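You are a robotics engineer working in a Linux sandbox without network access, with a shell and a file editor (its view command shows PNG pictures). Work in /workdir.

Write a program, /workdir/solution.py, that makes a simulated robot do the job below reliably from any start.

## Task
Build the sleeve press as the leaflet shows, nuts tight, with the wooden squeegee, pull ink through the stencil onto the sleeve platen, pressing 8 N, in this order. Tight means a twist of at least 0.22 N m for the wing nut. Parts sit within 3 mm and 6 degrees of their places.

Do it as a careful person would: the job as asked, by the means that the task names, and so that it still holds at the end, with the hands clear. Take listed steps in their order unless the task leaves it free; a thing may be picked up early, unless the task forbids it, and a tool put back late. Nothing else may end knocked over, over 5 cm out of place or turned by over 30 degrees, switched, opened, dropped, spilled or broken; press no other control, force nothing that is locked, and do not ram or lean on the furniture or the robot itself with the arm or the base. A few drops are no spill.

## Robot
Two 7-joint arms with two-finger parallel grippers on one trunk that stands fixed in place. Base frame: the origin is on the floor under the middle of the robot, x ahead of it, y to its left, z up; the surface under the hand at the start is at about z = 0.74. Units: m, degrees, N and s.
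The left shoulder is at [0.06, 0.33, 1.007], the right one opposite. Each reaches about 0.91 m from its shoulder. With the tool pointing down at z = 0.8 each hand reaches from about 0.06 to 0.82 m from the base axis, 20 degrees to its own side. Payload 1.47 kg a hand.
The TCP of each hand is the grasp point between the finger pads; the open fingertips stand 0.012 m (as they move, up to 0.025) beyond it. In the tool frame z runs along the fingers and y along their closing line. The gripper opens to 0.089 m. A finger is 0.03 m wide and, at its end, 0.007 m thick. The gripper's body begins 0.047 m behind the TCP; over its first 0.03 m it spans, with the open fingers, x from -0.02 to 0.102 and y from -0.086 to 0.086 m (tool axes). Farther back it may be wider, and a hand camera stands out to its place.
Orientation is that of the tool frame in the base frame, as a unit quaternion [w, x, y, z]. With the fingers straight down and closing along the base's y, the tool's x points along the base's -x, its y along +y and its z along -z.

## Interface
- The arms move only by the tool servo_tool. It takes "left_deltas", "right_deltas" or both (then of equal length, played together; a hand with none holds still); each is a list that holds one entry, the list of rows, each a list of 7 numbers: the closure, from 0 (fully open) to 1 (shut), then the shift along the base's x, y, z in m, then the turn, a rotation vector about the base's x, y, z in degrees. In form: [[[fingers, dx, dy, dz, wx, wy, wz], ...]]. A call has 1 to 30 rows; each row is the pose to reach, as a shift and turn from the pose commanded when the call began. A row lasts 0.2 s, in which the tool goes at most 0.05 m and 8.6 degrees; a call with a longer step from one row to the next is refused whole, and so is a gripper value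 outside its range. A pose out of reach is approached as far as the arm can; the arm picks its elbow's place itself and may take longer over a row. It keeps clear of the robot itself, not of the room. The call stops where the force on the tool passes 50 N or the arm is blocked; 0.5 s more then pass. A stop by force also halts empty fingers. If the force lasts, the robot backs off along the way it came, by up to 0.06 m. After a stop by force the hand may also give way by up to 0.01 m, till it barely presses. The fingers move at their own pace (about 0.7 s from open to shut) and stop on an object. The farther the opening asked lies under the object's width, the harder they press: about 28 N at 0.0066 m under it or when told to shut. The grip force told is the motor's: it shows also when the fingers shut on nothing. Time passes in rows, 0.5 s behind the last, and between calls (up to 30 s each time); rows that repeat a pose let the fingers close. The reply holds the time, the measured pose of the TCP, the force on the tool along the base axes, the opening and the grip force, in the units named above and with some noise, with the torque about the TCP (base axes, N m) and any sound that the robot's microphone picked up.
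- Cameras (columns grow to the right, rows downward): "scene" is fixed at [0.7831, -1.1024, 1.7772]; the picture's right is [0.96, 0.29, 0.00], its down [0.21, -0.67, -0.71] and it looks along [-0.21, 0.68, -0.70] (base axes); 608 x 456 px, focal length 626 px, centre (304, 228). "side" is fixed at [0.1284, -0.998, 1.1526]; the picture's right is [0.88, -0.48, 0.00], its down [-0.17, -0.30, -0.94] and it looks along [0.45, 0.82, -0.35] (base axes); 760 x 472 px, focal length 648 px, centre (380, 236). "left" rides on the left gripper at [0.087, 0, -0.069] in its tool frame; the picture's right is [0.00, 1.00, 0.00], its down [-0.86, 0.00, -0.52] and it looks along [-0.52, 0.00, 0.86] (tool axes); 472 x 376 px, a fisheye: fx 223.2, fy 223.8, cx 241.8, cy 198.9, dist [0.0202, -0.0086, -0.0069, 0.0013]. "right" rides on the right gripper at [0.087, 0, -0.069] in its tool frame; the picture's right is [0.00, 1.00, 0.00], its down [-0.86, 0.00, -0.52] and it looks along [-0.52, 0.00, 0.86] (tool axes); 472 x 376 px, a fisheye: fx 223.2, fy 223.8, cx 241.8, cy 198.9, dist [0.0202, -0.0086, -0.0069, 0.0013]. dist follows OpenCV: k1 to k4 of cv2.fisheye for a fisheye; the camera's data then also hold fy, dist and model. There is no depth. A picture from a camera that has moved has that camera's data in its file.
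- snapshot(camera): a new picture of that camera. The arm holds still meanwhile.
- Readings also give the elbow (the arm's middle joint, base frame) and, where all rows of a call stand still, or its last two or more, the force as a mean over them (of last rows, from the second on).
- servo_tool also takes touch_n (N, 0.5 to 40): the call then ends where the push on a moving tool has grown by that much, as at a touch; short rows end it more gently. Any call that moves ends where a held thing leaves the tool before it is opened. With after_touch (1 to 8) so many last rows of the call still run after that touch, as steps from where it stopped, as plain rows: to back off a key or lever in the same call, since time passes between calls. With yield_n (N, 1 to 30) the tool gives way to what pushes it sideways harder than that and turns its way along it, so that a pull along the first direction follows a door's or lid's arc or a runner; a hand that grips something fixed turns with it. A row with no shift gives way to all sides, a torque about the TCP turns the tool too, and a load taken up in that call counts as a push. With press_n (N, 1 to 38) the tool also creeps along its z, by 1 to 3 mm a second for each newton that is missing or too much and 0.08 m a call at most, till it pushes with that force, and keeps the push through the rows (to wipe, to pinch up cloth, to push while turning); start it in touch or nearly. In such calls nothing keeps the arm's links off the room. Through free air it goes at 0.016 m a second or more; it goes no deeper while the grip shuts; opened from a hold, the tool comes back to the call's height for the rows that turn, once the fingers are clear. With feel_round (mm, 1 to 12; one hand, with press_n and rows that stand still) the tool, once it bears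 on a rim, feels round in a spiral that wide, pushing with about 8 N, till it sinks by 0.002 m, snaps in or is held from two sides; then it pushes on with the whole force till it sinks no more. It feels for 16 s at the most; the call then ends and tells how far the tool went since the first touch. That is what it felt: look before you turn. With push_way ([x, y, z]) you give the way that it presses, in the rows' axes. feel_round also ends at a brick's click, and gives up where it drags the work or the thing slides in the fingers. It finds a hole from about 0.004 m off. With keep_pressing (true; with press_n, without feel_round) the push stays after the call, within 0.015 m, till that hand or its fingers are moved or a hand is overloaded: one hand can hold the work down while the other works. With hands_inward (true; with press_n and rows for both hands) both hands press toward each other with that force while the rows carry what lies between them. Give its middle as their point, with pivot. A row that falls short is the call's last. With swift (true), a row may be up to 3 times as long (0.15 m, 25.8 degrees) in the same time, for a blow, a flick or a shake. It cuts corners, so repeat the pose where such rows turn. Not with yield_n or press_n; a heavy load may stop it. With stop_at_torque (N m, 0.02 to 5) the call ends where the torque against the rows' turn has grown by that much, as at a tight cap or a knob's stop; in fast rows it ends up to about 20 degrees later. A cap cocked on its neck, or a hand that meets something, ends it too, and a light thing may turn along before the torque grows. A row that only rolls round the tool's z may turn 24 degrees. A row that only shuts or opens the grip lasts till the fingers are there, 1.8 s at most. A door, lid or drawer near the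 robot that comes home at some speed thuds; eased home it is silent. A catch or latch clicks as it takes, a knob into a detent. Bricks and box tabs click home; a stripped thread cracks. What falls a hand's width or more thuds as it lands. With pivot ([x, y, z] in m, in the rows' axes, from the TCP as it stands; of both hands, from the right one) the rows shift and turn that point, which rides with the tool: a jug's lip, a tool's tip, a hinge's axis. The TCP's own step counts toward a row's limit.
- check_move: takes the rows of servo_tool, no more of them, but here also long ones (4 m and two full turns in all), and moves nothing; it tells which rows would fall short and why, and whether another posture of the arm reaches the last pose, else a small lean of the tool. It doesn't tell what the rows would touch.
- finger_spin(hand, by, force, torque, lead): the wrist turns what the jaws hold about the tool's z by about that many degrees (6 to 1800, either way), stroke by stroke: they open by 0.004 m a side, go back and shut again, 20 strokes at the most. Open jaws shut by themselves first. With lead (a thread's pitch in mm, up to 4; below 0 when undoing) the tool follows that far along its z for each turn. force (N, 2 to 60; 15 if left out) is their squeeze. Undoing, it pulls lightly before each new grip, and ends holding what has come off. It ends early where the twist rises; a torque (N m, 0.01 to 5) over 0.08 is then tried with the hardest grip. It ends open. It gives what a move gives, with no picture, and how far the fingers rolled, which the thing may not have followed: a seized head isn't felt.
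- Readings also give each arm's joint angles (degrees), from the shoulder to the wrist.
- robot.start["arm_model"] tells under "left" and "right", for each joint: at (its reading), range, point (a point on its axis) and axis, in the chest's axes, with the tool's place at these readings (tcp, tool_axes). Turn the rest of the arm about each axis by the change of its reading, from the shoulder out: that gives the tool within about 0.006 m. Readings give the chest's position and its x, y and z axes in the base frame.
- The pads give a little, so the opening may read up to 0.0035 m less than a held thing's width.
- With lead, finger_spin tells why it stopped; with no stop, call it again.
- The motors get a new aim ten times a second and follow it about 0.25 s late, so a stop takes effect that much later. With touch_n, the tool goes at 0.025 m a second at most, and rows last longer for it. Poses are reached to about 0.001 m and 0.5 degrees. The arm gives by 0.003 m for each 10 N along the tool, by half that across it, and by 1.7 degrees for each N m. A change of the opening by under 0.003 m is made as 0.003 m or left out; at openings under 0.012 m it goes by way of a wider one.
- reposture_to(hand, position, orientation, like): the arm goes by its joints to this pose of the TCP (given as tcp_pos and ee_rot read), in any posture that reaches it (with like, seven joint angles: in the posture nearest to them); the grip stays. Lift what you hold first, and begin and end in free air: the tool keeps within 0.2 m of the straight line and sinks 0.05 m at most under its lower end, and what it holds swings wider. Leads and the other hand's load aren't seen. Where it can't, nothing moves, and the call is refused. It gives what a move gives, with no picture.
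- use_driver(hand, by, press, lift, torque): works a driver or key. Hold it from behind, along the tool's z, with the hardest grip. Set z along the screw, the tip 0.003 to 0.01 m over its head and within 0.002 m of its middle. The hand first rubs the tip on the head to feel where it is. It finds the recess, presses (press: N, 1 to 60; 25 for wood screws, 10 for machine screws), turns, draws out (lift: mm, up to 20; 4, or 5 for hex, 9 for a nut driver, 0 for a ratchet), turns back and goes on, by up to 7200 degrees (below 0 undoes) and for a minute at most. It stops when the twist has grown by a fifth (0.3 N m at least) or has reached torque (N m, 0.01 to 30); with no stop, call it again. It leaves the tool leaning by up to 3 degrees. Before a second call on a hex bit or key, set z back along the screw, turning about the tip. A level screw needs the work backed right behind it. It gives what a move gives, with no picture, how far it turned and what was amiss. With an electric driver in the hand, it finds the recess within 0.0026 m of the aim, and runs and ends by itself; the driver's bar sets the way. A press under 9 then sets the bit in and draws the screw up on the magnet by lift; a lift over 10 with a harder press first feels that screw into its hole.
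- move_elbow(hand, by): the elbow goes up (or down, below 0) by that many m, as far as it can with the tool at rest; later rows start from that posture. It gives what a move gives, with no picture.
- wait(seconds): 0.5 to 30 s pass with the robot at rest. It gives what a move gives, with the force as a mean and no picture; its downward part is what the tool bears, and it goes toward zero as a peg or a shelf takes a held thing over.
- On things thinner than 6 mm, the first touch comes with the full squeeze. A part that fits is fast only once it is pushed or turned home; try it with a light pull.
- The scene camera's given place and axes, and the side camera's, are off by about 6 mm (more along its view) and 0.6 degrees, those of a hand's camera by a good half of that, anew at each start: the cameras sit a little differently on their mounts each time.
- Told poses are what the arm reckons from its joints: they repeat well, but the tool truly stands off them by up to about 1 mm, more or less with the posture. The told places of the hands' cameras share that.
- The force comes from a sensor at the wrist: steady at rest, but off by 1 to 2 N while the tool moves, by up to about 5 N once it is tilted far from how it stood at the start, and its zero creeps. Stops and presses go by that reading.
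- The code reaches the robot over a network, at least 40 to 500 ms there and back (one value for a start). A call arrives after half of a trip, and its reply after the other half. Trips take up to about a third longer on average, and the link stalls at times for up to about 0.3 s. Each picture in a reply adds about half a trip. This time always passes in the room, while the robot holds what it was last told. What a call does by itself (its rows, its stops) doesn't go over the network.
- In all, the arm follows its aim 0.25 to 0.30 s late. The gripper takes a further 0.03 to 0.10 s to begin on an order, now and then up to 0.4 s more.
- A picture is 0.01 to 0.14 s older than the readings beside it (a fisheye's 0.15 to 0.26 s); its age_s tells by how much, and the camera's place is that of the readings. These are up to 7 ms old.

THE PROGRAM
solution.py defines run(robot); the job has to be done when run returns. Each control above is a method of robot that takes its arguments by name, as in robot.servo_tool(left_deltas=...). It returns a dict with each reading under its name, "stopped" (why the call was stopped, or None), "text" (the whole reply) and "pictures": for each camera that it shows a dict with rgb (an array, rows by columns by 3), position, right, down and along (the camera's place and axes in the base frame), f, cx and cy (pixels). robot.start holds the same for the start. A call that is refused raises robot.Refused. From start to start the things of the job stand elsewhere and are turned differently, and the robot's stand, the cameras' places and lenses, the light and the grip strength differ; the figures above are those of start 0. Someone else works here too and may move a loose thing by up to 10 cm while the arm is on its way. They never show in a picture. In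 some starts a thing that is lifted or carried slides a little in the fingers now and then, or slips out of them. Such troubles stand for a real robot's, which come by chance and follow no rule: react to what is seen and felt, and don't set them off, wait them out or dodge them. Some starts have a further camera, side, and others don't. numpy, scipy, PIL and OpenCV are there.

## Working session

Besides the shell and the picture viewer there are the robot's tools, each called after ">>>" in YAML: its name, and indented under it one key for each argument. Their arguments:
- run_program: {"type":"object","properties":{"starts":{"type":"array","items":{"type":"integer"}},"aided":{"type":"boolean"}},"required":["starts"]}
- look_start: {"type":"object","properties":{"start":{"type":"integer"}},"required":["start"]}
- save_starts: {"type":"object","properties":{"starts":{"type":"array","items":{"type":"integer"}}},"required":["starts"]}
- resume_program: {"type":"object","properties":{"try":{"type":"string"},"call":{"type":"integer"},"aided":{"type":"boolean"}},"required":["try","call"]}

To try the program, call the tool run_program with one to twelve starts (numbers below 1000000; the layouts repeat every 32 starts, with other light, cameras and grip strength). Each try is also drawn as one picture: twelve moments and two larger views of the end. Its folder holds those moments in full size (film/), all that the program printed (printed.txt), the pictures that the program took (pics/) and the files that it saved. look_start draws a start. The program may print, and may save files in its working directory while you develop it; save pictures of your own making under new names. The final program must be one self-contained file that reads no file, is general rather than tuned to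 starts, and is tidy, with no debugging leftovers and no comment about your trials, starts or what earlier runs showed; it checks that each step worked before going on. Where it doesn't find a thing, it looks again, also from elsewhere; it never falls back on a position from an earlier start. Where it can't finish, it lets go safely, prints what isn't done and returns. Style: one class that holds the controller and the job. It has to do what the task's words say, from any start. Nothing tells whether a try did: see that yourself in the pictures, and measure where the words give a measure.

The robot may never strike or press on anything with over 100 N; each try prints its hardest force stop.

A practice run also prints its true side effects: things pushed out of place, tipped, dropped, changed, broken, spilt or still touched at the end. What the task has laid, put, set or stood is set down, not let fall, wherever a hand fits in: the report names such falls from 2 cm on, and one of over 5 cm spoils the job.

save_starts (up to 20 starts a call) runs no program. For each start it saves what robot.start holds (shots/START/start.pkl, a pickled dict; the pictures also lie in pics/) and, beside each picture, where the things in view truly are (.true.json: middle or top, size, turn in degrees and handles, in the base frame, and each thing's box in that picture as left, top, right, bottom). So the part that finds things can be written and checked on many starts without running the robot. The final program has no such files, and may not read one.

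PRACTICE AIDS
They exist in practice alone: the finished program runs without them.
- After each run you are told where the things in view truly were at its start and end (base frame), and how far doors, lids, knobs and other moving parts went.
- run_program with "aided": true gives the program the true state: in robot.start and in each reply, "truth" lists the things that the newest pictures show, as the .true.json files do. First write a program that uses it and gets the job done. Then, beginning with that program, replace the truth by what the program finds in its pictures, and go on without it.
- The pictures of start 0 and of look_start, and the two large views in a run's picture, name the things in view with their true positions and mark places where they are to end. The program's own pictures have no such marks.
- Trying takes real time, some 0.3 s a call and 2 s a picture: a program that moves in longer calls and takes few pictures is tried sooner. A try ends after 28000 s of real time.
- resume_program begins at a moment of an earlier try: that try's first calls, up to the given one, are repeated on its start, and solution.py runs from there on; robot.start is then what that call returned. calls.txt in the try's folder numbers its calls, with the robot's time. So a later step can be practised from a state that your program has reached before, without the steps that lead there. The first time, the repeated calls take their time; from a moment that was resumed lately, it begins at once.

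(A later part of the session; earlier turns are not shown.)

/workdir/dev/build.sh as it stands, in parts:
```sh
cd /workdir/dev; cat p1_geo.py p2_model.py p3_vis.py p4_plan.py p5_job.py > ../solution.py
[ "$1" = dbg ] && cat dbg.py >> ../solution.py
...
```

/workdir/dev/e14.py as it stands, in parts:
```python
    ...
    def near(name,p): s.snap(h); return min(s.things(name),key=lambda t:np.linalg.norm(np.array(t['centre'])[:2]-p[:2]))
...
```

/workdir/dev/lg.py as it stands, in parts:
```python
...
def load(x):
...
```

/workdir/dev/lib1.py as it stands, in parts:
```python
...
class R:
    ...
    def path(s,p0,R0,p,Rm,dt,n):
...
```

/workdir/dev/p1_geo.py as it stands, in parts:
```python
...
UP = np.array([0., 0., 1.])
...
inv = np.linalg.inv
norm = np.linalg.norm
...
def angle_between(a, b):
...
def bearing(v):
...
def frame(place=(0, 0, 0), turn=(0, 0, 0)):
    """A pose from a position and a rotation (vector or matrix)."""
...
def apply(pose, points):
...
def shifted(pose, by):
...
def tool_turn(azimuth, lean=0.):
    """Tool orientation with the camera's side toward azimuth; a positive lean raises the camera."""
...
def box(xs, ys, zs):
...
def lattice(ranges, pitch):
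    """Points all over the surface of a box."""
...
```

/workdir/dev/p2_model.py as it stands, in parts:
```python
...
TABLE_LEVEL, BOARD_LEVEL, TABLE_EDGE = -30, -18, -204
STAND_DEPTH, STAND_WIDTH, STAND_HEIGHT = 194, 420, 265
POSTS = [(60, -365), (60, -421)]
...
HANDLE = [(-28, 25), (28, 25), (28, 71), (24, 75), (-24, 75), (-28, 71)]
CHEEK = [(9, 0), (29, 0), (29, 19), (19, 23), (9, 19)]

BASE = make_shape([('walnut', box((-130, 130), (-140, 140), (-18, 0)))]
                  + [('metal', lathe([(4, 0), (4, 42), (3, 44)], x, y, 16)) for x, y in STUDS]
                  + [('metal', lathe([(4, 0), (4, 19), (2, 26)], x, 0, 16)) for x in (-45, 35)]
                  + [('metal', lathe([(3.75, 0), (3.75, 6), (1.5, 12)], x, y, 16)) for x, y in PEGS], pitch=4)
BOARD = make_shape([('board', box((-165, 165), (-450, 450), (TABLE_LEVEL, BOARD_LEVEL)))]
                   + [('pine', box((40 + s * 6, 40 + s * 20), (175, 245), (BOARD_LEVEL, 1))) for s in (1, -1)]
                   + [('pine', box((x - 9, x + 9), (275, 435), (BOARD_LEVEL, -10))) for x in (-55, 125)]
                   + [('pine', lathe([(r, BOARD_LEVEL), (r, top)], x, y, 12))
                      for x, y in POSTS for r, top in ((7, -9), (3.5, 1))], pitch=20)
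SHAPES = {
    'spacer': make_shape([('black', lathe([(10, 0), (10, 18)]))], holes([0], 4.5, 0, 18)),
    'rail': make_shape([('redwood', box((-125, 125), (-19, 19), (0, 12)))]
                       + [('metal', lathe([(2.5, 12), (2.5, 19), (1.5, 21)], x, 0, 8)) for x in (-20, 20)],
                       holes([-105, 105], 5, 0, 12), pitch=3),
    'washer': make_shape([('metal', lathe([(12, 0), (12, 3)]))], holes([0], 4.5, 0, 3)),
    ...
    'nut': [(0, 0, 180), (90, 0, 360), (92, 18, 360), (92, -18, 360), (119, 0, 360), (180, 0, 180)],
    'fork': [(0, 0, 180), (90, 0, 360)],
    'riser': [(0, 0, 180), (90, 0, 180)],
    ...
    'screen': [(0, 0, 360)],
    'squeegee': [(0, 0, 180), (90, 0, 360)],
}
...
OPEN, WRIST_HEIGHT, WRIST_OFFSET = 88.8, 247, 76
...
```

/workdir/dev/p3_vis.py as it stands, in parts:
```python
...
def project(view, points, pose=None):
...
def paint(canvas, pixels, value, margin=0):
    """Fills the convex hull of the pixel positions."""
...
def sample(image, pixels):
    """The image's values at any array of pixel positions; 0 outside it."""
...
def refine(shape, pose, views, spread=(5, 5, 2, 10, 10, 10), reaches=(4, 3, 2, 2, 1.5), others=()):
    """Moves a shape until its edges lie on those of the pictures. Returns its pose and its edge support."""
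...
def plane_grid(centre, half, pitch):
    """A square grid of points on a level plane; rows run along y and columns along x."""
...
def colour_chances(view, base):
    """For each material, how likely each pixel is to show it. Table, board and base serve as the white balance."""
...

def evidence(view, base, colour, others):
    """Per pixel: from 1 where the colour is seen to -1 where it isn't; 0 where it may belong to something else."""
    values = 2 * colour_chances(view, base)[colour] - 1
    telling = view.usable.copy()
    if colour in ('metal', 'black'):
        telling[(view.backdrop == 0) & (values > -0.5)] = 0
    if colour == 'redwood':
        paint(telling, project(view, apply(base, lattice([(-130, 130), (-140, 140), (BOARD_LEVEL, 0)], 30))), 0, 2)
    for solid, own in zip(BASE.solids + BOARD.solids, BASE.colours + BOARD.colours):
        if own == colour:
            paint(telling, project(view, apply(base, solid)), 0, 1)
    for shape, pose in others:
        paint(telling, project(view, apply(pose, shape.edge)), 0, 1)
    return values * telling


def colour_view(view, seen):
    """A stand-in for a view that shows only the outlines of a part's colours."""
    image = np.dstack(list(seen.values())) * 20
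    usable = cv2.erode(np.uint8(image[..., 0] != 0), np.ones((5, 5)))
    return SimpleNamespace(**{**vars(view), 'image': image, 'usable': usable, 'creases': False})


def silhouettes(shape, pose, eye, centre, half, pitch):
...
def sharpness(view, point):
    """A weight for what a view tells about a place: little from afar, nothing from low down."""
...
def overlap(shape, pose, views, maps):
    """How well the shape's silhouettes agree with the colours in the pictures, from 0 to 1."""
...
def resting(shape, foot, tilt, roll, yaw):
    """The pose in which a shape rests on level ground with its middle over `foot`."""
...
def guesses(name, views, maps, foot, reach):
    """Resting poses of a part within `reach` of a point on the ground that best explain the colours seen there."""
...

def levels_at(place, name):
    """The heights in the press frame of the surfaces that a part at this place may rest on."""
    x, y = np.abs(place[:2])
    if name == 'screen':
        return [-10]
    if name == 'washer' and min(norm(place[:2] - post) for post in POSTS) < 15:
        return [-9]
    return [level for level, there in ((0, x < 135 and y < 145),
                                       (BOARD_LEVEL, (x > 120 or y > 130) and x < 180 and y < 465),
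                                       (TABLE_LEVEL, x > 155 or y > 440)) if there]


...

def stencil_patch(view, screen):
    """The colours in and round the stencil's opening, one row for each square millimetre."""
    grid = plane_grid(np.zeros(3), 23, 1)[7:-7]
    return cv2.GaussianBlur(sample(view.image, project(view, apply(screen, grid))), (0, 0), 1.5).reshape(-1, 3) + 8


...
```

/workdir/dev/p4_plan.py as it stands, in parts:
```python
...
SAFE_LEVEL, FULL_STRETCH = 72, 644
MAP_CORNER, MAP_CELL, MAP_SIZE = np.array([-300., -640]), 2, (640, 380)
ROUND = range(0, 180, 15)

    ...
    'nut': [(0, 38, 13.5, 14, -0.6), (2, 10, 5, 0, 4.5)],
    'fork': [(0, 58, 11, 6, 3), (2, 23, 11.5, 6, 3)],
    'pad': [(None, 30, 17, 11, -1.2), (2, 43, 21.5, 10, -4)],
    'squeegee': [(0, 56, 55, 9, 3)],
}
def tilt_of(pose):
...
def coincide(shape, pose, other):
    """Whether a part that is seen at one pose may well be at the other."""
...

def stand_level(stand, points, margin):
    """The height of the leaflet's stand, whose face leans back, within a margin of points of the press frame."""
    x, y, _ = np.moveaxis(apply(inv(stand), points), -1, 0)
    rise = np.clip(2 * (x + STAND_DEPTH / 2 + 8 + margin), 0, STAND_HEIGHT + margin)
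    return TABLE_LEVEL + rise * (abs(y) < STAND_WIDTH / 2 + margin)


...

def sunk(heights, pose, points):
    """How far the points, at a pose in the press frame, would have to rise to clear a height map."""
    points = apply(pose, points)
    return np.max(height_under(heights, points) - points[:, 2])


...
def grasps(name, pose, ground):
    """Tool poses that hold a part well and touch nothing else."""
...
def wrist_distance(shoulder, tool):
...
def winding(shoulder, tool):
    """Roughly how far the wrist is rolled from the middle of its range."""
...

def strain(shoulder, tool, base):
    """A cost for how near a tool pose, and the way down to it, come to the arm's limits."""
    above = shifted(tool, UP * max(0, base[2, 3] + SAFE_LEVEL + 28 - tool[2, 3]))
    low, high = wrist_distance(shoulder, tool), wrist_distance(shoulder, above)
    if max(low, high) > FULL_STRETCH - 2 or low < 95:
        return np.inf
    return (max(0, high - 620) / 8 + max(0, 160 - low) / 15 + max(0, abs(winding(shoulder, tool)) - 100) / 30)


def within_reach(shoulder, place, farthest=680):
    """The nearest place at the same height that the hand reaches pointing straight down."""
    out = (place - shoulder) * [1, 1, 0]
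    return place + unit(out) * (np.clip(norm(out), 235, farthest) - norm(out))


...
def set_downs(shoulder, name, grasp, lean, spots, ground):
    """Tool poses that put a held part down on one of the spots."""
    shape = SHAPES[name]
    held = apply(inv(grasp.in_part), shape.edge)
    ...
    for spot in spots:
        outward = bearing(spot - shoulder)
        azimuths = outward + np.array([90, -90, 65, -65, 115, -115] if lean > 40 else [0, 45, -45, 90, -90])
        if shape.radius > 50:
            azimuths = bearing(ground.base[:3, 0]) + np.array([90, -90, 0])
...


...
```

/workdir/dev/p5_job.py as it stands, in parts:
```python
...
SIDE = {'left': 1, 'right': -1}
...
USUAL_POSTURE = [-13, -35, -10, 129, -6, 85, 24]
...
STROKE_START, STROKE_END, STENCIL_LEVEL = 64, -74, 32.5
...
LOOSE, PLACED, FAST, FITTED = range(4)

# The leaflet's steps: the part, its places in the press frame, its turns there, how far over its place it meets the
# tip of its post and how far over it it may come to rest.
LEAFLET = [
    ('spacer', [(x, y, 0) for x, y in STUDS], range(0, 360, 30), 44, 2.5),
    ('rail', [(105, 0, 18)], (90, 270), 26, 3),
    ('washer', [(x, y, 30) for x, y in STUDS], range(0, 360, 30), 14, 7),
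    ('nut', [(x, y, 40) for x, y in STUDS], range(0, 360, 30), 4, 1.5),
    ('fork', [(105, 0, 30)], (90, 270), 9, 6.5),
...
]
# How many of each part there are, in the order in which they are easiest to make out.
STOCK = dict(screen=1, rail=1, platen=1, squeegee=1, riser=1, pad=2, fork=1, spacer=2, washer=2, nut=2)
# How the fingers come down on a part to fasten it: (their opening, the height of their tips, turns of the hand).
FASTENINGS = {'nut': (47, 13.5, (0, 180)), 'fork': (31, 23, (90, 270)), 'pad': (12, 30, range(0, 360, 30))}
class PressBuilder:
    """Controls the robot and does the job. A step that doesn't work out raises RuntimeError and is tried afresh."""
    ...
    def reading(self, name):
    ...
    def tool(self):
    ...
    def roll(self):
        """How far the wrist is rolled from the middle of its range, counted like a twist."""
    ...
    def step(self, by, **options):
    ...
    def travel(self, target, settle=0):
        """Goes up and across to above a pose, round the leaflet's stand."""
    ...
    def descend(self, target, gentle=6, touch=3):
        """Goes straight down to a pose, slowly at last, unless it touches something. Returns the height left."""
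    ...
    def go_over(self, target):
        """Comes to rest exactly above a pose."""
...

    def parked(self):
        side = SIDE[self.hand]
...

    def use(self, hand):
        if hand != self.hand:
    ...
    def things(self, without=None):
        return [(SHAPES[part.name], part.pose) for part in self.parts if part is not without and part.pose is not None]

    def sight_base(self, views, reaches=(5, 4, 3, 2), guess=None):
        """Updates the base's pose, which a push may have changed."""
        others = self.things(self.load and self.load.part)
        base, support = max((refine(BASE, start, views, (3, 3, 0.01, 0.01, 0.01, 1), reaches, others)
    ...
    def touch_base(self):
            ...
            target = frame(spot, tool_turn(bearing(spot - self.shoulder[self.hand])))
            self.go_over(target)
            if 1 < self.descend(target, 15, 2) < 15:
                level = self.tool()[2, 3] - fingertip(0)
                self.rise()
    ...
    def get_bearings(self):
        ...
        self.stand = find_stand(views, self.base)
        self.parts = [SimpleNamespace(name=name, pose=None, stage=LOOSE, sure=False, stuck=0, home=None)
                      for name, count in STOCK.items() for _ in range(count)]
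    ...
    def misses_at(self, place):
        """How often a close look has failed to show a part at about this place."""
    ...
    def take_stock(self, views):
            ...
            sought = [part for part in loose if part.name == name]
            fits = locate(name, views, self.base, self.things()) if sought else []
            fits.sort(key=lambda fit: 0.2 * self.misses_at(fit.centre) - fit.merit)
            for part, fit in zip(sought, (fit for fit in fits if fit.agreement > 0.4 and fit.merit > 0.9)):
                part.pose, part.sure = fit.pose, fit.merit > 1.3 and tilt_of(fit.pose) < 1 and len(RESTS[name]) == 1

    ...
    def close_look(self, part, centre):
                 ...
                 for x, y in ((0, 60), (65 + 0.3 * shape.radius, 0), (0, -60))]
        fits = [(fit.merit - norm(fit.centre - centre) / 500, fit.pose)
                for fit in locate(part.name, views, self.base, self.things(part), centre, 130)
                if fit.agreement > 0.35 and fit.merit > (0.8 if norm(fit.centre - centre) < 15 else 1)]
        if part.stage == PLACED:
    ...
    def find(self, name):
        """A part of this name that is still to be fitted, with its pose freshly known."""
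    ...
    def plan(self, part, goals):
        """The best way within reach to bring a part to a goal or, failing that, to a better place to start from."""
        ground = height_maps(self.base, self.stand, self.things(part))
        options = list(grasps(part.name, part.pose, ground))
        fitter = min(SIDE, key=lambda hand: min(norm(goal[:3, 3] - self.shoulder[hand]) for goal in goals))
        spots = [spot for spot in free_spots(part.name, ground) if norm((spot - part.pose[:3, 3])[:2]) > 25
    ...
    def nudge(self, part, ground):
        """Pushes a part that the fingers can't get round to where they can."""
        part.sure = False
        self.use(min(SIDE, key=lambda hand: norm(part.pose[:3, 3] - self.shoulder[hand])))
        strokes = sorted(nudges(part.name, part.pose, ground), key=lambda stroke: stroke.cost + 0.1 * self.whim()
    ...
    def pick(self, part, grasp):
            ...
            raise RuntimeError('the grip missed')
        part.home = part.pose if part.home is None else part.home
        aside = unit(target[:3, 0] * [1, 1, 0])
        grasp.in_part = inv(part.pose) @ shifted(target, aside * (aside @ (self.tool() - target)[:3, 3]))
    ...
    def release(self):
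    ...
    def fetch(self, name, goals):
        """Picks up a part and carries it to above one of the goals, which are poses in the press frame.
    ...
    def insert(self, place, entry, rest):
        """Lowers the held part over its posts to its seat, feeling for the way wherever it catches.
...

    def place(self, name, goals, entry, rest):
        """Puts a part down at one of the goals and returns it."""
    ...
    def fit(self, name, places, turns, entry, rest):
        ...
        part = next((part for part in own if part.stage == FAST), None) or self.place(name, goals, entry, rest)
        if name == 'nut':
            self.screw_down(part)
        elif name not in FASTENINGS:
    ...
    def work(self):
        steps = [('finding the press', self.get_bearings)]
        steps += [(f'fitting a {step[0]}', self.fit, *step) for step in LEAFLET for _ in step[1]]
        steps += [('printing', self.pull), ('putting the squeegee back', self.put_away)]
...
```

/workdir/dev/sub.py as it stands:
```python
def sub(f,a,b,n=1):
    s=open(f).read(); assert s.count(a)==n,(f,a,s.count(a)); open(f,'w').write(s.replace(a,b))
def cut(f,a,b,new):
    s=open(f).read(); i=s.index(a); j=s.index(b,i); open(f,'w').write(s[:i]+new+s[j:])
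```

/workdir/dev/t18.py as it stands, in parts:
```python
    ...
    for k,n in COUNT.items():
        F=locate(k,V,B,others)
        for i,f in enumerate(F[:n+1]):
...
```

```bash
cd /workdir/dev && cat > /tmp/ed1.py <<'E'
import sys; sys.path.insert(0,'/workdir/dev')
from sub import *
P2,P3,P4,P5='p2_model.py','p3_vis.py','p4_plan.py','p5_job.py'
sub(P2,"'fork': [(0, 0, 180), (90, 0, 360)],","'fork': [(0, 0, 180), (90, 0, 360), (90, 90, 360), (180, 0, 180)],")
sub(P2,"'squeegee': [(0, 0, 180), (90, 0, 360)],","'squeegee': [(0, 0, 180), (90, 0, 360), (90, 90, 360), (180, 0, 180)],")
sub(P2,"TINTS = ","""LOOKALIKES = [{'metal', 'black'}, {'black', 'blue'}, {'redwood', 'pine'}, {'pine', 'yellow'}]
TINTS = """)
# the height maps move in front of the pictures
s=open(P4).read(); i=s.index('def stand_level'); j=s.index('def sunk('); s=s[:i]+s[j:]
s=s.replace("MAP_CORNER, MAP_CELL, MAP_SIZE = np.array([-300., -640]), 2, (640, 380)\n",""); open(P4,'w').write(s)
open(P2,'a').write('''

# ---------------------------------------------------------------- the lie of the ground

MAP_CORNER, MAP_CELL, MAP_SIZE = np.array([-300., -640]), 2, (640, 380)


def ground_level(points):
    """The height of the table, board or base under points of the press frame."""
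    x, y = abs(points[..., 0]), abs(points[..., 1])
    return np.where((x < 130) & (y < 140), 0, np.where((x < 165) & (y < 450), BOARD_LEVEL, TABLE_LEVEL))


def stand_level(stand, points, margin):
    """The height of the leaflet's stand, whose face leans back, within a margin of points of the press frame."""
    x, y, _ = np.moveaxis(apply(inv(stand), points), -1, 0)
    rise = np.clip(2 * (x + STAND_DEPTH / 2 + 8 + margin), 0, STAND_HEIGHT + margin)
    return TABLE_LEVEL + rise * (abs(y) < STAND_WIDTH / 2 + margin)


def disc(radius):
    return cv2.getStructuringElement(cv2.MORPH_ELLIPSE, (2 * round(radius / MAP_CELL) + 1,) * 2)


def height_maps(base, stand, things):
    """How high things stand over the press frame: exactly, with a narrow margin round them and with a wide one."""
    heights = np.full(MAP_SIZE, TABLE_LEVEL, np.float32)
    solids = [apply(inv(base) @ pose, solid) for shape, pose in [(BOARD, base), (BASE, base), *things]
              for solid in shape.solids + (MESH,) * (shape is SHAPES['screen'])]
    for solid in sorted(solids, key=lambda solid: solid[:, 2].max()):
        paint(heights, (solid[:, :2] - MAP_CORNER) / MAP_CELL, round(solid[:, 2].max(), 1))
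    y, x = np.indices(MAP_SIZE) * MAP_CELL + MAP_CORNER[::-1, None, None]
    with_stand = np.maximum(heights, np.float32(stand_level(stand, np.dstack([x, y, 0 * x]), 6)))
    return SimpleNamespace(base=base, back=inv(base), things=things, tops=heights, exact=with_stand,
                           narrow=cv2.dilate(with_stand, disc(2)), wide=cv2.dilate(with_stand, disc(8)))


def height_under(heights, points):
    cells = ((points[..., :2] - MAP_CORNER) / MAP_CELL).round().astype(int).clip(0, np.array(MAP_SIZE[::-1]) - 1)
    return heights[cells[..., 1], cells[..., 0]]
''')
sub(P2,"CHEEK = [(9, 0), (29, 0), (29, 19), (19, 23), (9, 19)]\n","CHEEK = [(9, 0), (29, 0), (29, 19), (19, 23), (9, 19)]\nMESH = box((-100, 100), (-75, 75), [0.5])\n")
cut(P3,'def evidence','def colour_view','''def evidence(view, base, colour, others):
    """Per pixel: from 1 where the colour is seen to -1 where it isn't; nearer 0 where other things may deceive."""
    values = 2 * colour_chances(view, base)[colour] - 1
    telling, in_sight = view.usable.copy(), np.ones_like(view.usable)
    alike = {colour}.union(*(group for group in LOOKALIKES if colour in group))
    if colour in ('metal', 'black'):
        telling[(view.backdrop == 0) & (values > -0.5)] = 0
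    if colour == 'redwood':
        rim = np.zeros_like(telling)
        paint(rim, project(view, apply(base, lattice([(-130, 130), (-140, 140), (BOARD_LEVEL, 0)], 30))), 1, 2)
        telling[rim > cv2.erode(np.uint8(view.backdrop == 3), np.ones((7, 7)))] = 0
    for solid, own in zip(BASE.solids + BOARD.solids, BASE.colours + BOARD.colours):
        if own == colour:
            paint(telling, project(view, apply(base, solid)), 0, 1)
    for shape, pose in others:
        paint(telling if shape.colours[0] in alike else in_sight, project(view, apply(pose, shape.edge)), 0, 1)
        for solid, own in zip(shape.solids, shape.colours):
            if own in alike:
                paint(telling, project(view, apply(pose, solid)), 0, 1)
    return np.where(in_sight | (values > 0), values, 0.2 * values) * telling


''')
cut(P3,'def levels_at','def stencil_patch','''def levels_at(place, name, ground):
    """The heights in the press frame of the surfaces that a part at this place may rest on."""
    if name == 'washer' and min(norm(place[:2] - post) for post in POSTS) < 15:
        return [-9]
    levels, counts = np.unique(height_under(ground.tops, plane_grid(place, 3, 5)), return_counts=True)
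    return [*levels[counts > 5]] + [-10] * (name == 'screen')


def at_edge(name, pose):
    """Whether a part at a pose in the press frame lies at an edge of the board or the base."""
    return bool(np.ptp(ground_level(apply(pose, SHAPES[name].points)[:, None] + box((-4, 4), (-4, 4), [0]))))


def freedoms(name, pose, ground):
    """How far a fit may move a resting part, each with a doubt: it can tilt only where something may prop it up."""
    give = {'nut': 2, 'washer': 0.5}.get(name, 0.05)
    uneven = np.ptp(height_under(ground.narrow, apply(ground.back @ pose, SHAPES[name].edge))) > 1
    doubts = [0.05] if at_edge(name, ground.back @ pose) else [0.15] if uneven else []
    return [((5, 5, 0.5, give, give, 10), 0)] + [((5, 5, 4, 10, 10, 10), doubt) for doubt in doubts]


def settled(name, pose, ground):
    """A fitted pose, moved up or down onto what lies under it if that is close."""
    points = apply(ground.back @ pose, SHAPES[name].edge)
    levels = [*levels_at(points.mean(0), name, ground), ground_level(points)]
    gap = min((np.min(points[:, 2] - level) for level in levels), key=abs)
    return shifted(pose, -UP * gap * (abs(gap) < 3.5))


def hot_spots(name, views, maps, ground, near, reach):
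    """Places in the press frame where patches of a part's colour and size show, the clearest first."""
    shape, pitch = SHAPES[name], 3
    blur = {'rail': 4, 'riser': 5, 'platen': 7, 'screen': 25}.get(name, 2)
    grid = plane_grid(UP * shape.centre[2], 190, pitch)[:, 115:-95]
    grid[..., 2] += height_under(cv2.morphologyEx(ground.tops, cv2.MORPH_OPEN, disc(14)), grid)
    x, y, points = grid[..., 0], grid[..., 1], apply(ground.base, grid)
    colours = shape.colours[:2 if name == 'squeegee' else 1]
    values = [np.max([sample(seen[colour], project(view, points)) for colour in colours], axis=0)
              for view, seen in zip(views, maps)]
    weights = [sharpness(view, points) for view in views]
    heat = (sum(w * v.clip(0) for w, v in zip(weights, values))
            / (sum(w * abs(v) for w, v in zip(weights, values)) + 0.02))
    heat *= (x > TABLE_EDGE - 5) & ((x < 180) | (abs(y) > 340) | (name == 'rail'))
    heat = cv2.GaussianBlur(np.float32(heat), (0, 0), blur)
    heat -= cv2.GaussianBlur(heat, (0, 0), 3 * blur) * (name != 'screen')
    if near is not None:
        heat *= norm(points[..., :2] - near[:2], axis=-1) < reach
    least = max(0.03, 0.25 * heat.max())
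    while heat.max() > least:
        column, row = cv2.minMaxLoc(heat)[3]
        cv2.circle(heat, (column, row), int((5 + 1.4 * shape.radius) / pitch), 0, -1)
        yield grid[row, column]


def locate(name, views, ground, near=None, reach=0, expected=()):
    """Looks for a part, everywhere or within `reach` of a place, and at poses where it may be expected.

    Returns what might be it, the likeliest first.
    """
    def clearest(point):
        worth = [sharpness(view, point) * sample(view.usable, project(view, point[None]))[0] for view in views]
        rank = [k for k in np.argsort(worth)[::-1][:4] if worth[k] > 0]
        return [views[k] for k in rank], [maps[k] for k in rank]

    def fitted(start, spread, doubt, chosen, seen):
        pose, support = refine(shape, start, chosen, spread, (3, 2, 2, 1.5), [(BASE, base), *ground.things])
        agreement, pose = overlap(shape, pose, chosen, seen), settled(name, pose, ground)
        return SimpleNamespace(pose=pose, centre=apply(pose, shape.centre), agreement=agreement, support=support,
                               merit=agreement + support - doubt)

    shape, base = SHAPES[name], ground.base
    maps = [{colour: evidence(view, base, colour, ground.things) for colour in dict.fromkeys(shape.colours)}
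            for view in views]
    found = [fitted(pose, (2, 2, 3, 3, 3, 10), 0, views, maps) for pose in expected]
    for place in islice(hot_spots(name, views, maps, ground, near, reach), 2 if shape.radius > 35 else 6):
        chosen, seen = clearest(apply(base, place))
        outlines = [colour_view(*pair) for pair in zip(chosen, seen)]
        options = [guess for level in levels_at(place, name, ground) if chosen
                   for guess in guesses(name, chosen, seen, apply(base, [*place[:2], level]), 8 + 0.8 * shape.radius)]
        options.sort(key=lambda guess: -guess[0])
        for guess in [pose for score, pose in options[:9] if score >= options[0][0] - 0.4 * abs(options[0][0])]:
            for spread, doubt in freedoms(name, guess, ground):
                start, _ = refine(shape, guess, outlines, spread, (12, 10, 7, 5) if shape.radius > 35 else (6, 4))
                found.append(fitted(start, spread, doubt, chosen, seen))
    distinct = []
    for fit in sorted(found, key=lambda fit: -fit.merit):
        if all(norm(fit.centre - other.centre) > 0.9 * shape.radius for other in distinct):
            distinct.append(fit)
    return distinct


''')
# planning
sub(P4,"'fork': [(0, 58, 11, 6, 3), (2, 23, 11.5, 6, 3)],","'fork': [(0, 58, 11, 6, 3), (1, 16, 11, 8, 0), (2, 23, 11.5, 6, 3)],")
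sub(P4,"'squeegee': [(0, 56, 55, 9, 3)],","'squeegee': [(0, 60, 55, 9, 3), (1, 22, 50, 15, 0)],")
cut(P4,'def strain','def within_reach','''def parked(shoulder):
    """The tool pose at which an arm keeps out of the other's way."""
    side = np.sign(shoulder[1])
    return frame(shoulder + [270, side * 140, 75], tool_turn(side * 45))


def strain(shoulder, tool, base):
    """A cost for how near a tool pose, and the way down to it, come to the arm's limits and to the other arm."""
    above = shifted(tool, UP * max(0, base[2, 3] + SAFE_LEVEL + 28 - tool[2, 3]))
    low, high = wrist_distance(shoulder, tool), wrist_distance(shoulder, above)
    other_arm = np.linspace(shoulder, parked(shoulder)[:3, 3], 4) * [1, -1, 1]
    room = norm((other_arm[:, None] - apply(tool, [0 * UP, -WRIST_HEIGHT * UP]))[..., :2], axis=2).min()
    if max(low, high) > FULL_STRETCH - 2 or low < 95 or room < 270:
        return np.inf
    return (max(0, high - 620) / 8 + max(0, 160 - low) / 15 + max(0, abs(winding(shoulder, tool)) - 100) / 30
            + max(0, 340 - room) / 35)


''')
sub(P4,"""        outward = bearing(spot - shoulder)
        azimuths = outward + np.array([90, -90, 65, -65, 115, -115] if lean > 40 else [0, 45, -45, 90, -90])
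""","""        inward = np.array([90, 65, 115, -90, -65, -115] if lean > 40 else [0, 45, -45, 90, -90])
        azimuths = bearing(spot - shoulder) - np.sign(shoulder[1]) * inward
""")
# the job
cut(P5,'    def parked(self)','    def use(self','''    def tangled(self):
        """Whether the arm has wound round at the shoulder or locked its elbow."""
        joints = self.reading('joint angles')
        return max(abs(joints[0]), abs(joints[2])) > 150 or joints[3] < 25

    def park(self):
        """Brings the arm out of the other's way, and back to its usual posture if it has got tangled."""
        pose = parked(self.shoulder[self.hand])
        self.travel(pose)
        if self.tangled() or norm((self.tool() - pose)[:3, 3]) > 40:
            turn = np.roll(Rotation.from_matrix(pose[:3, :3]).as_quat(), 1)
            self.state.update(self.robot.reposture_to(hand=self.hand, position=(pose[:3, 3] / 1000).tolist(),
                                                      orientation=turn.tolist(), like=USUAL_POSTURE))

    def untangle(self):
        if self.tangled():
            self.park()

''')
sub(P5,"""        return [(SHAPES[part.name], part.pose) for part in self.parts if part is not without and part.pose is not None]
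""","""        return [(SHAPES[part.name], part.pose) for part in self.parts if part is not without and part.pose is not None]

    def ground(self, without=None):
        return height_maps(self.base, self.stand, self.things(without))
""")
sub(P5,"stuck=0, home=None)","stuck=0, fumbled=0, home=None)")
sub(P5,"""            fits = locate(name, views, self.base, self.things()) if sought else []
            fits.sort(key=lambda fit: 0.2 * self.misses_at(fit.centre) - fit.merit)
            for part, fit in zip(sought, (fit for fit in fits if fit.agreement > 0.4 and fit.merit > 0.9)):
""","""            fits = [fit for fit in (locate(name, views, self.ground()) if sought else [])
                    if fit.agreement > 0.4 and fit.merit > 0.9 + 0.2 * self.misses_at(fit.centre)]
            for part, fit in zip(sought, fits):
""")
sub(P5,"""        fits = [(fit.merit - norm(fit.centre - centre) / 500, fit.pose)
                for fit in locate(part.name, views, self.base, self.things(part), centre, 130)
""","""        seats = [self.base @ seat for seat in self.seats(part.name)]
        seats = [seat for seat in seats if norm((seat[:3, 3] - centre)[:2]) < 40]
        fits = [(fit.merit - norm(fit.centre - centre) / 500, fit.pose)
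                for fit in locate(part.name, views, self.ground(part), centre, 130, seats)
""")
sub(P5,"ground = height_maps(self.base, self.stand, self.things(part))","ground = self.ground(part)")
sub(P5,"""        options = list(grasps(part.name, part.pose, ground))
""","""        if part.fumbled > 2:
            self.nudge(part, ground)
            raise RuntimeError('it lies awkwardly')
        options = list(grasps(part.name, part.pose, ground))
""")
sub(P5,"""        part.sure = False
        self.use(min(SIDE, key=lambda hand: norm(part.pose""","""        part.sure, part.fumbled = False, 0
        self.use(min(SIDE, key=lambda hand: norm(part.pose""")
sub(P5,"""        self.go_over(target)
        left = self.descend(""","""        self.go_over(target)
        part.fumbled += 1
        left = self.descend(""")
sub(P5,"""        part.home = part.pose if part.home is None else part.home
""","""        part.fumbled, part.home = 0, part.pose if part.home is None else part.home
""")
cut(P5,'    def place(self','        if name == \'nut\':\n            self.screw_down','''    def seats(self, name):
        """The poses in the press frame at which a part of this name is still wanted."""
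        places, turns = LEAFLET.get(name, [(), ()])[:2]
        taken = [apply(inv(self.base), part.pose[:3, 3]) for part in self.parts
                 if part.name == name and part.stage == FITTED]
        return [frame(place, UP * turn) for place in places for turn in turns
                if all(norm(spot - place) > 30 for spot in taken)]

    def place(self, name, goals, entry, rest):
        """Puts a part down at one of the goals, unless it has slipped into place by itself, and returns it."""
        part = self.find(name)
        goal = next((goal for goal in self.base @ np.array(goals) if coincide(SHAPES[name], part.pose, goal)
                     and angle_between(part.pose[:3, 0], goal[:3, 0]) < 16), None)
        if goal is None or part.stage > LOOSE:
            place = self.fetch(name, goals)
            part, goal = self.load.part, place @ inv(self.load.grasp.in_part)
            self.insert(place, entry, rest)
            self.release()
        part.stage, part.sure = max(part.stage, PLACED), False
        part.pose = shifted(goal, (part.pose - goal)[:3, 3] * [1, 1, 0] * (name in FASTENINGS))
        return part

    def fit(self, name):
        """Fits one more part of this name."""
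        part = (next((part for part in self.parts if part.name == name and part.stage == FAST), None)
                or self.place(name, self.seats(name), *LEAFLET[name][2:]))
''')
s=open(P5).read(); import re
i=s.index('LEAFLET = ['); j=s.index(']\n# How many'); body=s[i+len('LEAFLET = ['):j]
body=re.sub(r"    \('(\w+)', ",r"    '\1': (",body); s=s[:i]+'LEAFLET = {'+body+'}'+s[j+1:]
s=s.replace("(f'fitting a {step[0]}', self.fit, *step) for step in LEAFLET for _ in step[1]]","(f'fitting a {name}', self.fit, name) for name in LEAFLET for _ in range(STOCK[name])]")
s=s.replace("""# The leaflet's steps: the part, its places in the press frame, its turns there, how far over its place it meets the
# tip of its post and how far over it it may come to rest.""","""# The leaflet's steps. For each part: its places in the press frame, its turns there, how far over its place it meets
# the tip of its post and how far over it it may come to rest.""")
open(P5,'w').write(s)
E
python /tmp/ed1.py && sed -i 's/F=locate(k,V,B,others)/F=locate(k,V,height_maps(B,frame((290,0,-30)),others))/' t18.py && bash build.sh dbg && awk 'length>120{print FILENAME": "FNR}' p*.py; sed -n 12,26p p5_job.py
```

```text
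1827 ../solution.py

# The leaflet's steps. For each part: its places in the press frame, its turns there, how far over its place it meets
# the tip of its post and how far over it it may come to rest.
LEAFLET = {
    'spacer': ([(x, y, 0) for x, y in STUDS], range(0, 360, 30), 44, 2.5),
    'rail': ([(105, 0, 18)], (90, 270), 26, 3),
    'washer': ([(x, y, 30) for x, y in STUDS], range(0, 360, 30), 14, 7),
    'nut': ([(x, y, 40) for x, y in STUDS], range(0, 360, 30), 4, 1.5),
    'fork': ([(105, 0, 30)], (90, 270), 9, 6.5),
    'riser': ([(-5, 0, 0)], (0, 180), 26, 2.5),
    'platen': ([(-5, 0, 17)], (0, 180), 9, 2.5),
    'pad': ([(x, y, 0) for x, y in PEGS], range(0, 360, 30), 12, 9),
    'screen': ([(-5, 0, 30)], (0,), 13, 4.5),
}
# How many of each part there are, in the order in which they are easiest to make out.
```

```bash
cd /workdir/dev && export OMP_NUM_THREADS=1; cat > t52.py <<'E'
import pickle,sys,numpy as np
ld=lambda k:{**pickle.load(open(f'/tmp/{k}0.pkl','rb')),**pickle.load(open(f'/tmp/{k}1.pkl','rb'))}
a,b=ld(sys.argv[1]),ld(sys.argv[2]); bad=lambda v:v is None or v[2]>3.5 or (abs(v[3]-v[4])>8 and abs(180-v[3]-v[4])>8)
print(len(a),'bad',sum(map(bad,a.values())),sum(map(bad,b.values())),'cpu',[round(np.mean([v[5] for v in x.values() if v]),2) for x in(a,b)],'merit',[round(np.mean([v[0]+v[1] for v in x.values() if v]),3) for x in(a,b)])
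for k in a:
    if bad(a[k])!=bad(b[k]) or (not bad(a[k]) and (abs(a[k][3]-b[k][3])>2 and abs(180-a[k][3]-b[k][3])>2 or b[k][2]-a[k][2]>1)): print(*k,[float(x) for x in a[k] or []],'->',[float(x) for x in b[k] or []])
E
time (python t51.py 030,028 new 0 & python t51.py 030,028 new 1; wait); python t52.py old new
```

```text
448 bad 32 16 cpu [np.float64(1.0), np.float64(1.35)] merit [np.float64(1.537), np.float64(1.536)]
321 235 washer [] -> [0.98, 0.72, 1.1, 0.0, 0.0, 0.5]
324 769 fork [0.0, 0.21, 32.7, 0.0, 0.0, 0.7] -> [0.95, 0.71, 0.9, 0.0, 0.0, 1.9]
396 621 fork [0.93, 0.59, 5.4, 90.0, 180.0, 1.1] -> [0.95, 0.76, 1.3, 180.0, 180.0, 3.1]
396 644 fork [0.89, 0.58, 5.5, 90.0, 180.0, 1.2] -> [0.97, 0.68, 1.1, 180.0, 180.0, 2.5]
396 651 fork [0.88, 0.59, 4.4, 0.0, 180.0, 1.2] -> [0.95, 0.72, 1.1, 180.0, 180.0, 2.6]
396 663 fork [0.9, 0.65, 5.3, 90.0, 180.0, 1.1] -> [0.95, 0.65, 1.2, 180.0, 180.0, 2.8]
396 688 fork [0.92, 0.61, 5.3, 90.0, 180.0, 1.1] -> [0.96, 0.72, 1.1, 180.0, 180.0, 2.8]
396 852 fork [0.92, 0.62, 5.5, 90.0, 180.0, 1.2] -> [0.96, 0.73, 1.6, 180.0, 180.0, 2.9]
408 841 squeegee [0.58, 0.26, 19.4, 0.0, 90.0, 0.9] -> [0.79, 0.58, 0.1, 90.0, 90.0, 1.5]
408 987 squeegee [0.57, 0.22, 10.4, 0.0, 90.0, 1.2] -> [0.8, 0.46, 0.1, 90.0, 90.0, 2.0]
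408 1011 squeegee [0.57, 0.19, 20.2, 0.0, 90.0, 1.0] -> [0.82, 0.47, 0.2, 90.0, 90.0, 2.0]
408 1035 squeegee [0.59, 0.23, 19.7, 0.0, 90.0, 1.1] -> [0.84, 0.57, 0.3, 90.0, 90.0, 1.9]
408 1046 squeegee [0.56, 0.25, 11.2, 0.0, 90.0, 1.8] -> [0.78, 0.48, 0.3, 90.0, 90.0, 3.4]
408 1075 squeegee [0.56, 0.19, 21.0, 0.0, 90.0, 1.0] -> [0.78, 0.47, 0.3, 90.0, 90.0, 2.0]
408 1099 squeegee [0.59, 0.18, 20.1, 0.0, 90.0, 1.0] -> [0.83, 0.52, 0.5, 90.0, 90.0, 1.9]
409 253 washer [0.01, 0.24, 91.5, 0.0, 0.0, 0.8] -> [0.51, 0.72, 1.3, 0.0, 0.0, 1.4]
real	5m33.955s
user	10m37.689s
sys	0m7.402s
```

```bash
cd /workdir/dev && export OMP_NUM_THREADS=1; (python t18.py 0 6 > /tmp/t18new0.txt & python t18.py 6 12 > /tmp/t18new1.txt; wait); for k in old new; do cat /tmp/t18$k?.txt | grep -o '[a-z]* [0-9+]* \*\*[^,]*\|\*\*MISS[^,]*' | tr '\n' ';'; echo; cat /tmp/t18$k?.txt | grep -o '~[a-z]* [0-9+]*' | awk '{split($2,a,"+"); if(a[1]>40&&a[1]+a[2]>90) printf "%s ",$0}'; echo; done; cat mock.py | head -70
```

```text
for 92+79 **d4 t0/90;spa 95+93 **d13 t0/0;spa 92+87 **d14 t0/0;nut 89+62 **d8 t93/90;spa 68+67 **d3 t0/90;rai 92+90 **d3 t0/0;nut 85+82 **d6 t135/138;nut 59+44 **d9 t22/76;squ 88+79 **d13 t0/0;spa 64+63 **d1 t0/90;nut 89+74 **d4 t77/78;nut 90+72 **d7 t93/90;spa 72+63 **d3 t77/90;nut 83+63 **d9 t86/90;nut 75+59 **d12 t91/90;for 91+76 **d5 t90/90;nut 81+74 **d4 t91/77;
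~was 63+56 ~squ 77+42 ~spa 88+86 ~was 49+42 ~nut 80+50 ~was 58+37 ~spa 71+51 ~was 48+52 ~was 53+57 ~was 67+59 ~rai 58+36 ~was 55+53 ~was 55+37 ~nut 78+54 ~was 69+50 ~spa 67+53 ~was 59+62 
for 92+79 **d4 t0/90;spa 95+93 **d13 t0/0;spa 92+87 **d14 t0/0;nut 88+62 **d8 t93/90;spa 68+67 **d3 t0/90;rai 92+90 **d3 t0/0;nut 85+82 **d5 t135/138;nut 59+48 **d18 t178/138;squ 88+79 **d13 t0/0;spa 64+63 **d1 t0/90;nut 89+74 **d4 t77/78;nut 90+72 **d7 t93/90;spa 71+61 **d6 t78/90;nut 84+63 **d9 t86/90;nut 75+59 **d12 t91/90;for 91+75 **d5 t90/90;nut 81+74 **d4 t91/77;
~for 42+72 ~was 66+58 ~for 65+42 ~spa 88+86 ~was 49+42 ~nut 80+50 ~for 43+64 ~for 56+52 ~was 58+37 ~for 59+51 ~spa 71+51 ~was 48+52 ~for 58+49 ~was 56+54 ~for 48+52 ~was 67+59 ~nut 59+44 ~for 62+40 ~was 55+52 ~nut 81+65 ~was 55+37 ~nut 78+54 ~for 75+56 ~was 69+50 ~for 64+33 ~was 61+60 
from mk import *
import pickle
class R:
    class Refused(Exception): pass
    def __init__(s):
        s.start=pickle.load(open('/workdir/shots/0/start.pkl','rb')); s.T=toolpose(s.start,'right'); s.floor=-1e9; s.n=0; s.w=.088; s.mz=0; s.fz=0; s.hook=None; s.t=0
    def servo_tool(s,right_deltas,**k):
        rows=np.array(right_deltas[0]); s.n+=1; assert 1<=len(rows)<=30
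        d=np.diff(np.vstack([np.zeros(7),rows]),axis=0); assert norm(d[:,1:4],axis=1).max()<=.05
        s.t+=.5+.2*len(rows)
        T=frame(s.T[:3,3]+rows[-1,1:4]*1e3,rot(rows[-1,4:])@s.T[:3,:3]); stop=None
        if T[2,3]<s.floor: T[2,3]=s.floor; stop='asked' if 'touch_n' in k else None
        s.T=T; s.w=max((1-rows[-1,0])*.0888,getattr(s,'held',0))
        if s.hook: stop=s.hook(s,rows,k) or stop
        q=np.roll(Rotation.from_matrix(T[:3,:3]).as_quat(),1)
        return {'stopped':stop,'text':'','right_tcp_pos':T[:3,3]/1e3,'right_ee_rot':q,'right_width':s.w,'right_contact_force':[0,0,s.fz],'right_moment':[0,0,s.mz],'right_joint angles':[0]*6+[-winding(np.array([60,-330,1007]),T)]}
r=R(); j=PressBuilder(r); j.follow([frame((500,-200,900),tool_turn(0))])
part=SimpleNamespace(name='rail',pose=None,stage=0); g=SimpleNamespace(in_part=frame((0,0,27),DOWN),width=38)
j.load=SimpleNamespace(part=part,grasp=g,points=apply(inv(g.in_part),SHAPES['rail'].points),origin=j.tool()); r.held=.038; j.opening['right']=28
place=j.base@frame((105,0,18),UP*90)@g.in_part; r.floor=place[2,3]+26
def hook(s,rows,k):
    if k.get('touch_n')==8: s.floor-=np.random.choice([0,13,13])
r.hook=hook; j.insert(place,26,3); print('insert ok',r.n,r.t)
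part.name='nut'; part.pose=j.base@frame((105,-105,40)); j.load=None; r.held=0; r.floor=-1e9; r.hook=None; j.follow([frame(part.pose[:3,3]+UP*36.5,tool_turn(30))]); r.floor=770+50+25.2; r.t=0
def hook(s,rows,k):
    if 'stop_at_torque' in k:
        s.floor+=rows[-1,6]/360*1.25 if rows[-1,6]<0 else -.625
        if s.floor<770+43+25.2: s.mz=.2; return 'asked'
    elif s.mz: s.mz+=.05
r.hook=hook; j.screw_down(part); print('screw ok',r.n,r.t,part.stage)
r.hook=None; r.floor=-1e9; part.name='squeegee'; part.stage=0; g.in_part=frame((0,0,65),DOWN); g.width=22; r.held=.022; j.opening['right']=12; j.follow([frame((500,-200,950),tool_turn(0))])
j.load=SimpleNamespace(part=part,grasp=g,points=apply(inv(g.in_part),SHAPES['squeegee'].points),origin=frame((500,-200,865),tool_turn(0))); r.floor=865
j.fetch=lambda n,goals: j.base@goals[0]@g.in_part
def hook(s,rows,k): s.fz=k.get('press_n',0)
r.hook=hook
j.look_at_stencil=lambda:np.random.rand(50,3)+1; inked_share=lambda a,b:1; j.pull(); print('pull ok'); j.confirm=lambda p:0; j.put_away(); print('away')
part.name='pad'; r.floor=770+37+25; j.opening['right']=88; r.held=0; part.pose=j.base@frame((-110,-55,0))
def hook(s,rows,k): s.fz+=3
r.hook=hook
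try: j.click(part)
except RuntimeError as e: print(e)
j.go_over=lambda p:0; j.rise=lambda:0; j.use=lambda h:setattr(j,'hand',h); j.sight=lambda p:0; j.sight_base=lambda v:0
for bx,by in((621,-90),(621,-40),(621,10),(571,110),(421,-90)):
  j.base=frame((bx,by,770)); o=[]
  for n,p,y in(('nut',(105,-105,40),0),('nut',(105,105,40),0),('fork',(105,0,30),90),('pad',(-110,55,0),0)):
    for h in SIDE:
      j.hand=h; part.name=n; part.pose=j.base@frame(p,UP*y); t=j.come_over(part); o.append('%s %s>%s %.0f(%.0f)'%(n,h[0],j.hand[0],180-tilt_of(t),strain(j.shoulder[j.hand],t,j.base)))
  print(bx,by,o)
```

```bash
cd /workdir/dev && cat > t53.py <<'E'
# planner on logged situations
import lg, glob, sys, re, time
from lg import *
class R:
    class Refused(Exception): pass
    start=pickle.load(open('/workdir/shots/0/start.pkl','rb'))
def job(a):
    j=PressBuilder(R()); j.base=a['base']; j.stand=frame((290,0,-30)); j.hand=a['hand']
    j.parts=[SimpleNamespace(**{'fumbled':0,**p,'stuck':0}) for p in a['parts']]
    j.reaches=lambda *t:True; j.use=lambda h:setattr(j,'hand',h); return j
def goals(j,name): return [j.base@g for g in (j.seats(name) or [frame((STROKE_START,0,STENCIL_LEVEL),UP*t) for t in(90,270)])]
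if __name__=='__main__':
  D=sorted(sum((glob.glob(f'/workdir/runs/{x}_*') for x in sys.argv[1].split(',')),[])); N=0
  for d in D[int(sys.argv[2])::2]:
    r,L=load(d.split('/')[-1]); tr=open(d+'/trace.txt').read()
    for m in re.finditer(r'#(\d+) += plan -> plan\(grasp\((\w+) w(\d+) l(\S+) g\d\) (\w+)>\S+ \S+ \S+ c(\S+)\)[^\n]*\n[^\n]* pick (\w+)<(\S+) (\S+) (\S+)\|',tr):
        a=[l for l in L if l['m']=='after' and l['k']=='plan' and l['n']==int(m[1])][0]; j=job(a); name=m[7]
        c=apply(j.base,[float(m[k]) for k in(8,9,10)]); p=min((p for p in j.parts if p.name==name and p.pose is not None),key=lambda p:norm(p.pose[:3,3]-c)); N+=1
        try: P=j.plan(p,goals(j,name)); o=(P.grasp.hand,'fit' if P.goal is not None else 'stage',P.cost)
        except RuntimeError as e: o=(None,'NONE',99)
        if o[1]!=m[5] or o[2]>float(m[6])+1.5: print(d[-3:],m[1],name,m[2],m[5],m[6],'->',o[0],o[1],'%.1f'%o[2])
  print(N,'plans')
E
export OMP_NUM_THREADS=1; time (python t53.py 028,030 0 & python t53.py 028,030 1; wait)
cat > t54.py <<'E'
from t53 import *
r,L=load('030_start408'); a=[l for l in L if l['m']=='after' and l['n']<=825][-1]
for name,tilt,roll in(('squeegee',90,0),('squeegee',90,90),('squeegee',180,0),('fork',180,0),('fork',90,90),('nut',180,0)):
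    o=[]
    for x,y,yaw in((-20,330,20),(-100,260,100),(80,-300,200),(-80,560,290)):
        j=job(a); p=[p for p in j.parts if p.name==name][0]; p.stage=0; spot=np.array([x,y,0.]); spot[2]=ground_level(spot); p.pose=j.base@resting(SHAPES[name],spot,tilt,roll,yaw)
        try:
            P=j.plan(p,goals(j,name)); q=P.place@inv(P.grasp.in_part); o.append('%s w%d l%d>%d t%.0f drop%.0f'%(P.grasp.hand[0],P.grasp.width,P.grasp.lean,round(180-tilt_of(P.place)),tilt_of(q),(lambda X:np.min(X[:,2]-ground_level(X)))(apply(inv(j.base)@q,SHAPES[name].points))))
        except RuntimeError as e: o.append('NONE')
    print(name,tilt,roll,o)
E
python t54.py
```

```text
321 393 nut right stage 5.7 -> right stage 13.1
335 273 nut right stage 4.1 -> right stage 14.7
335 298 nut right stage 6.0 -> right stage 15.8
341 393 nut right stage 5.0 -> right stage 16.3
343 274 nut right stage 4.8 -> right stage 13.1
393 408 nut left fit 0.3 -> left fit 1.8
223 plans
322 231 nut right stage 5.6 -> right stage 12.9
322 248 nut right stage 8.0 -> right stage 15.0
322 385 nut right stage 5.8 -> right stage 13.1
328 284 nut right stage 5.4 -> right stage 15.7
347 394 nut right stage 5.0 -> right stage 13.2
234 plans
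squeegee 90 0 ['l w60 l-26>64 t0 drop-0', 'l w60 l-26>64 t0 drop-0', 'NONE', 'l w60 l-26>64 t0 drop-0']
squeegee 90 90 ['l w22 l-26>64 t0 drop0', 'l w22 l-26>64 t0 drop0', 'NONE', 'l w22 l-26>64 t0 drop-0']
squeegee 180 0 ['l w22 l-26>58 t96 drop-0', 'l w22 l-26>52 t102 drop-0', 'NONE', 'l w22 l-26>46 t108 drop-0']
fork 180 0 ['l w16 l-26>58 t96 drop-0', 'l w16 l-26>52 t102 drop-0', 'r w58 l0>0 t180 drop-0', 'l w16 l-26>46 t108 drop-0']
fork 90 90 ['l w16 l-14>64 t12 drop-0', 'l w16 l-26>46 t18 drop-0', 'r w23 l0>0 t90 drop-0', 'l w16 l-26>46 t18 drop-0']
nut 180 0 ['NONE', 'l w38 l0>0 t180 drop0', 'r w38 l0>0 t180 drop-0', 'l w38 l0>0 t180 drop0']
real	2m5.227s
user	3m50.288s
sys	0m1.738s
```

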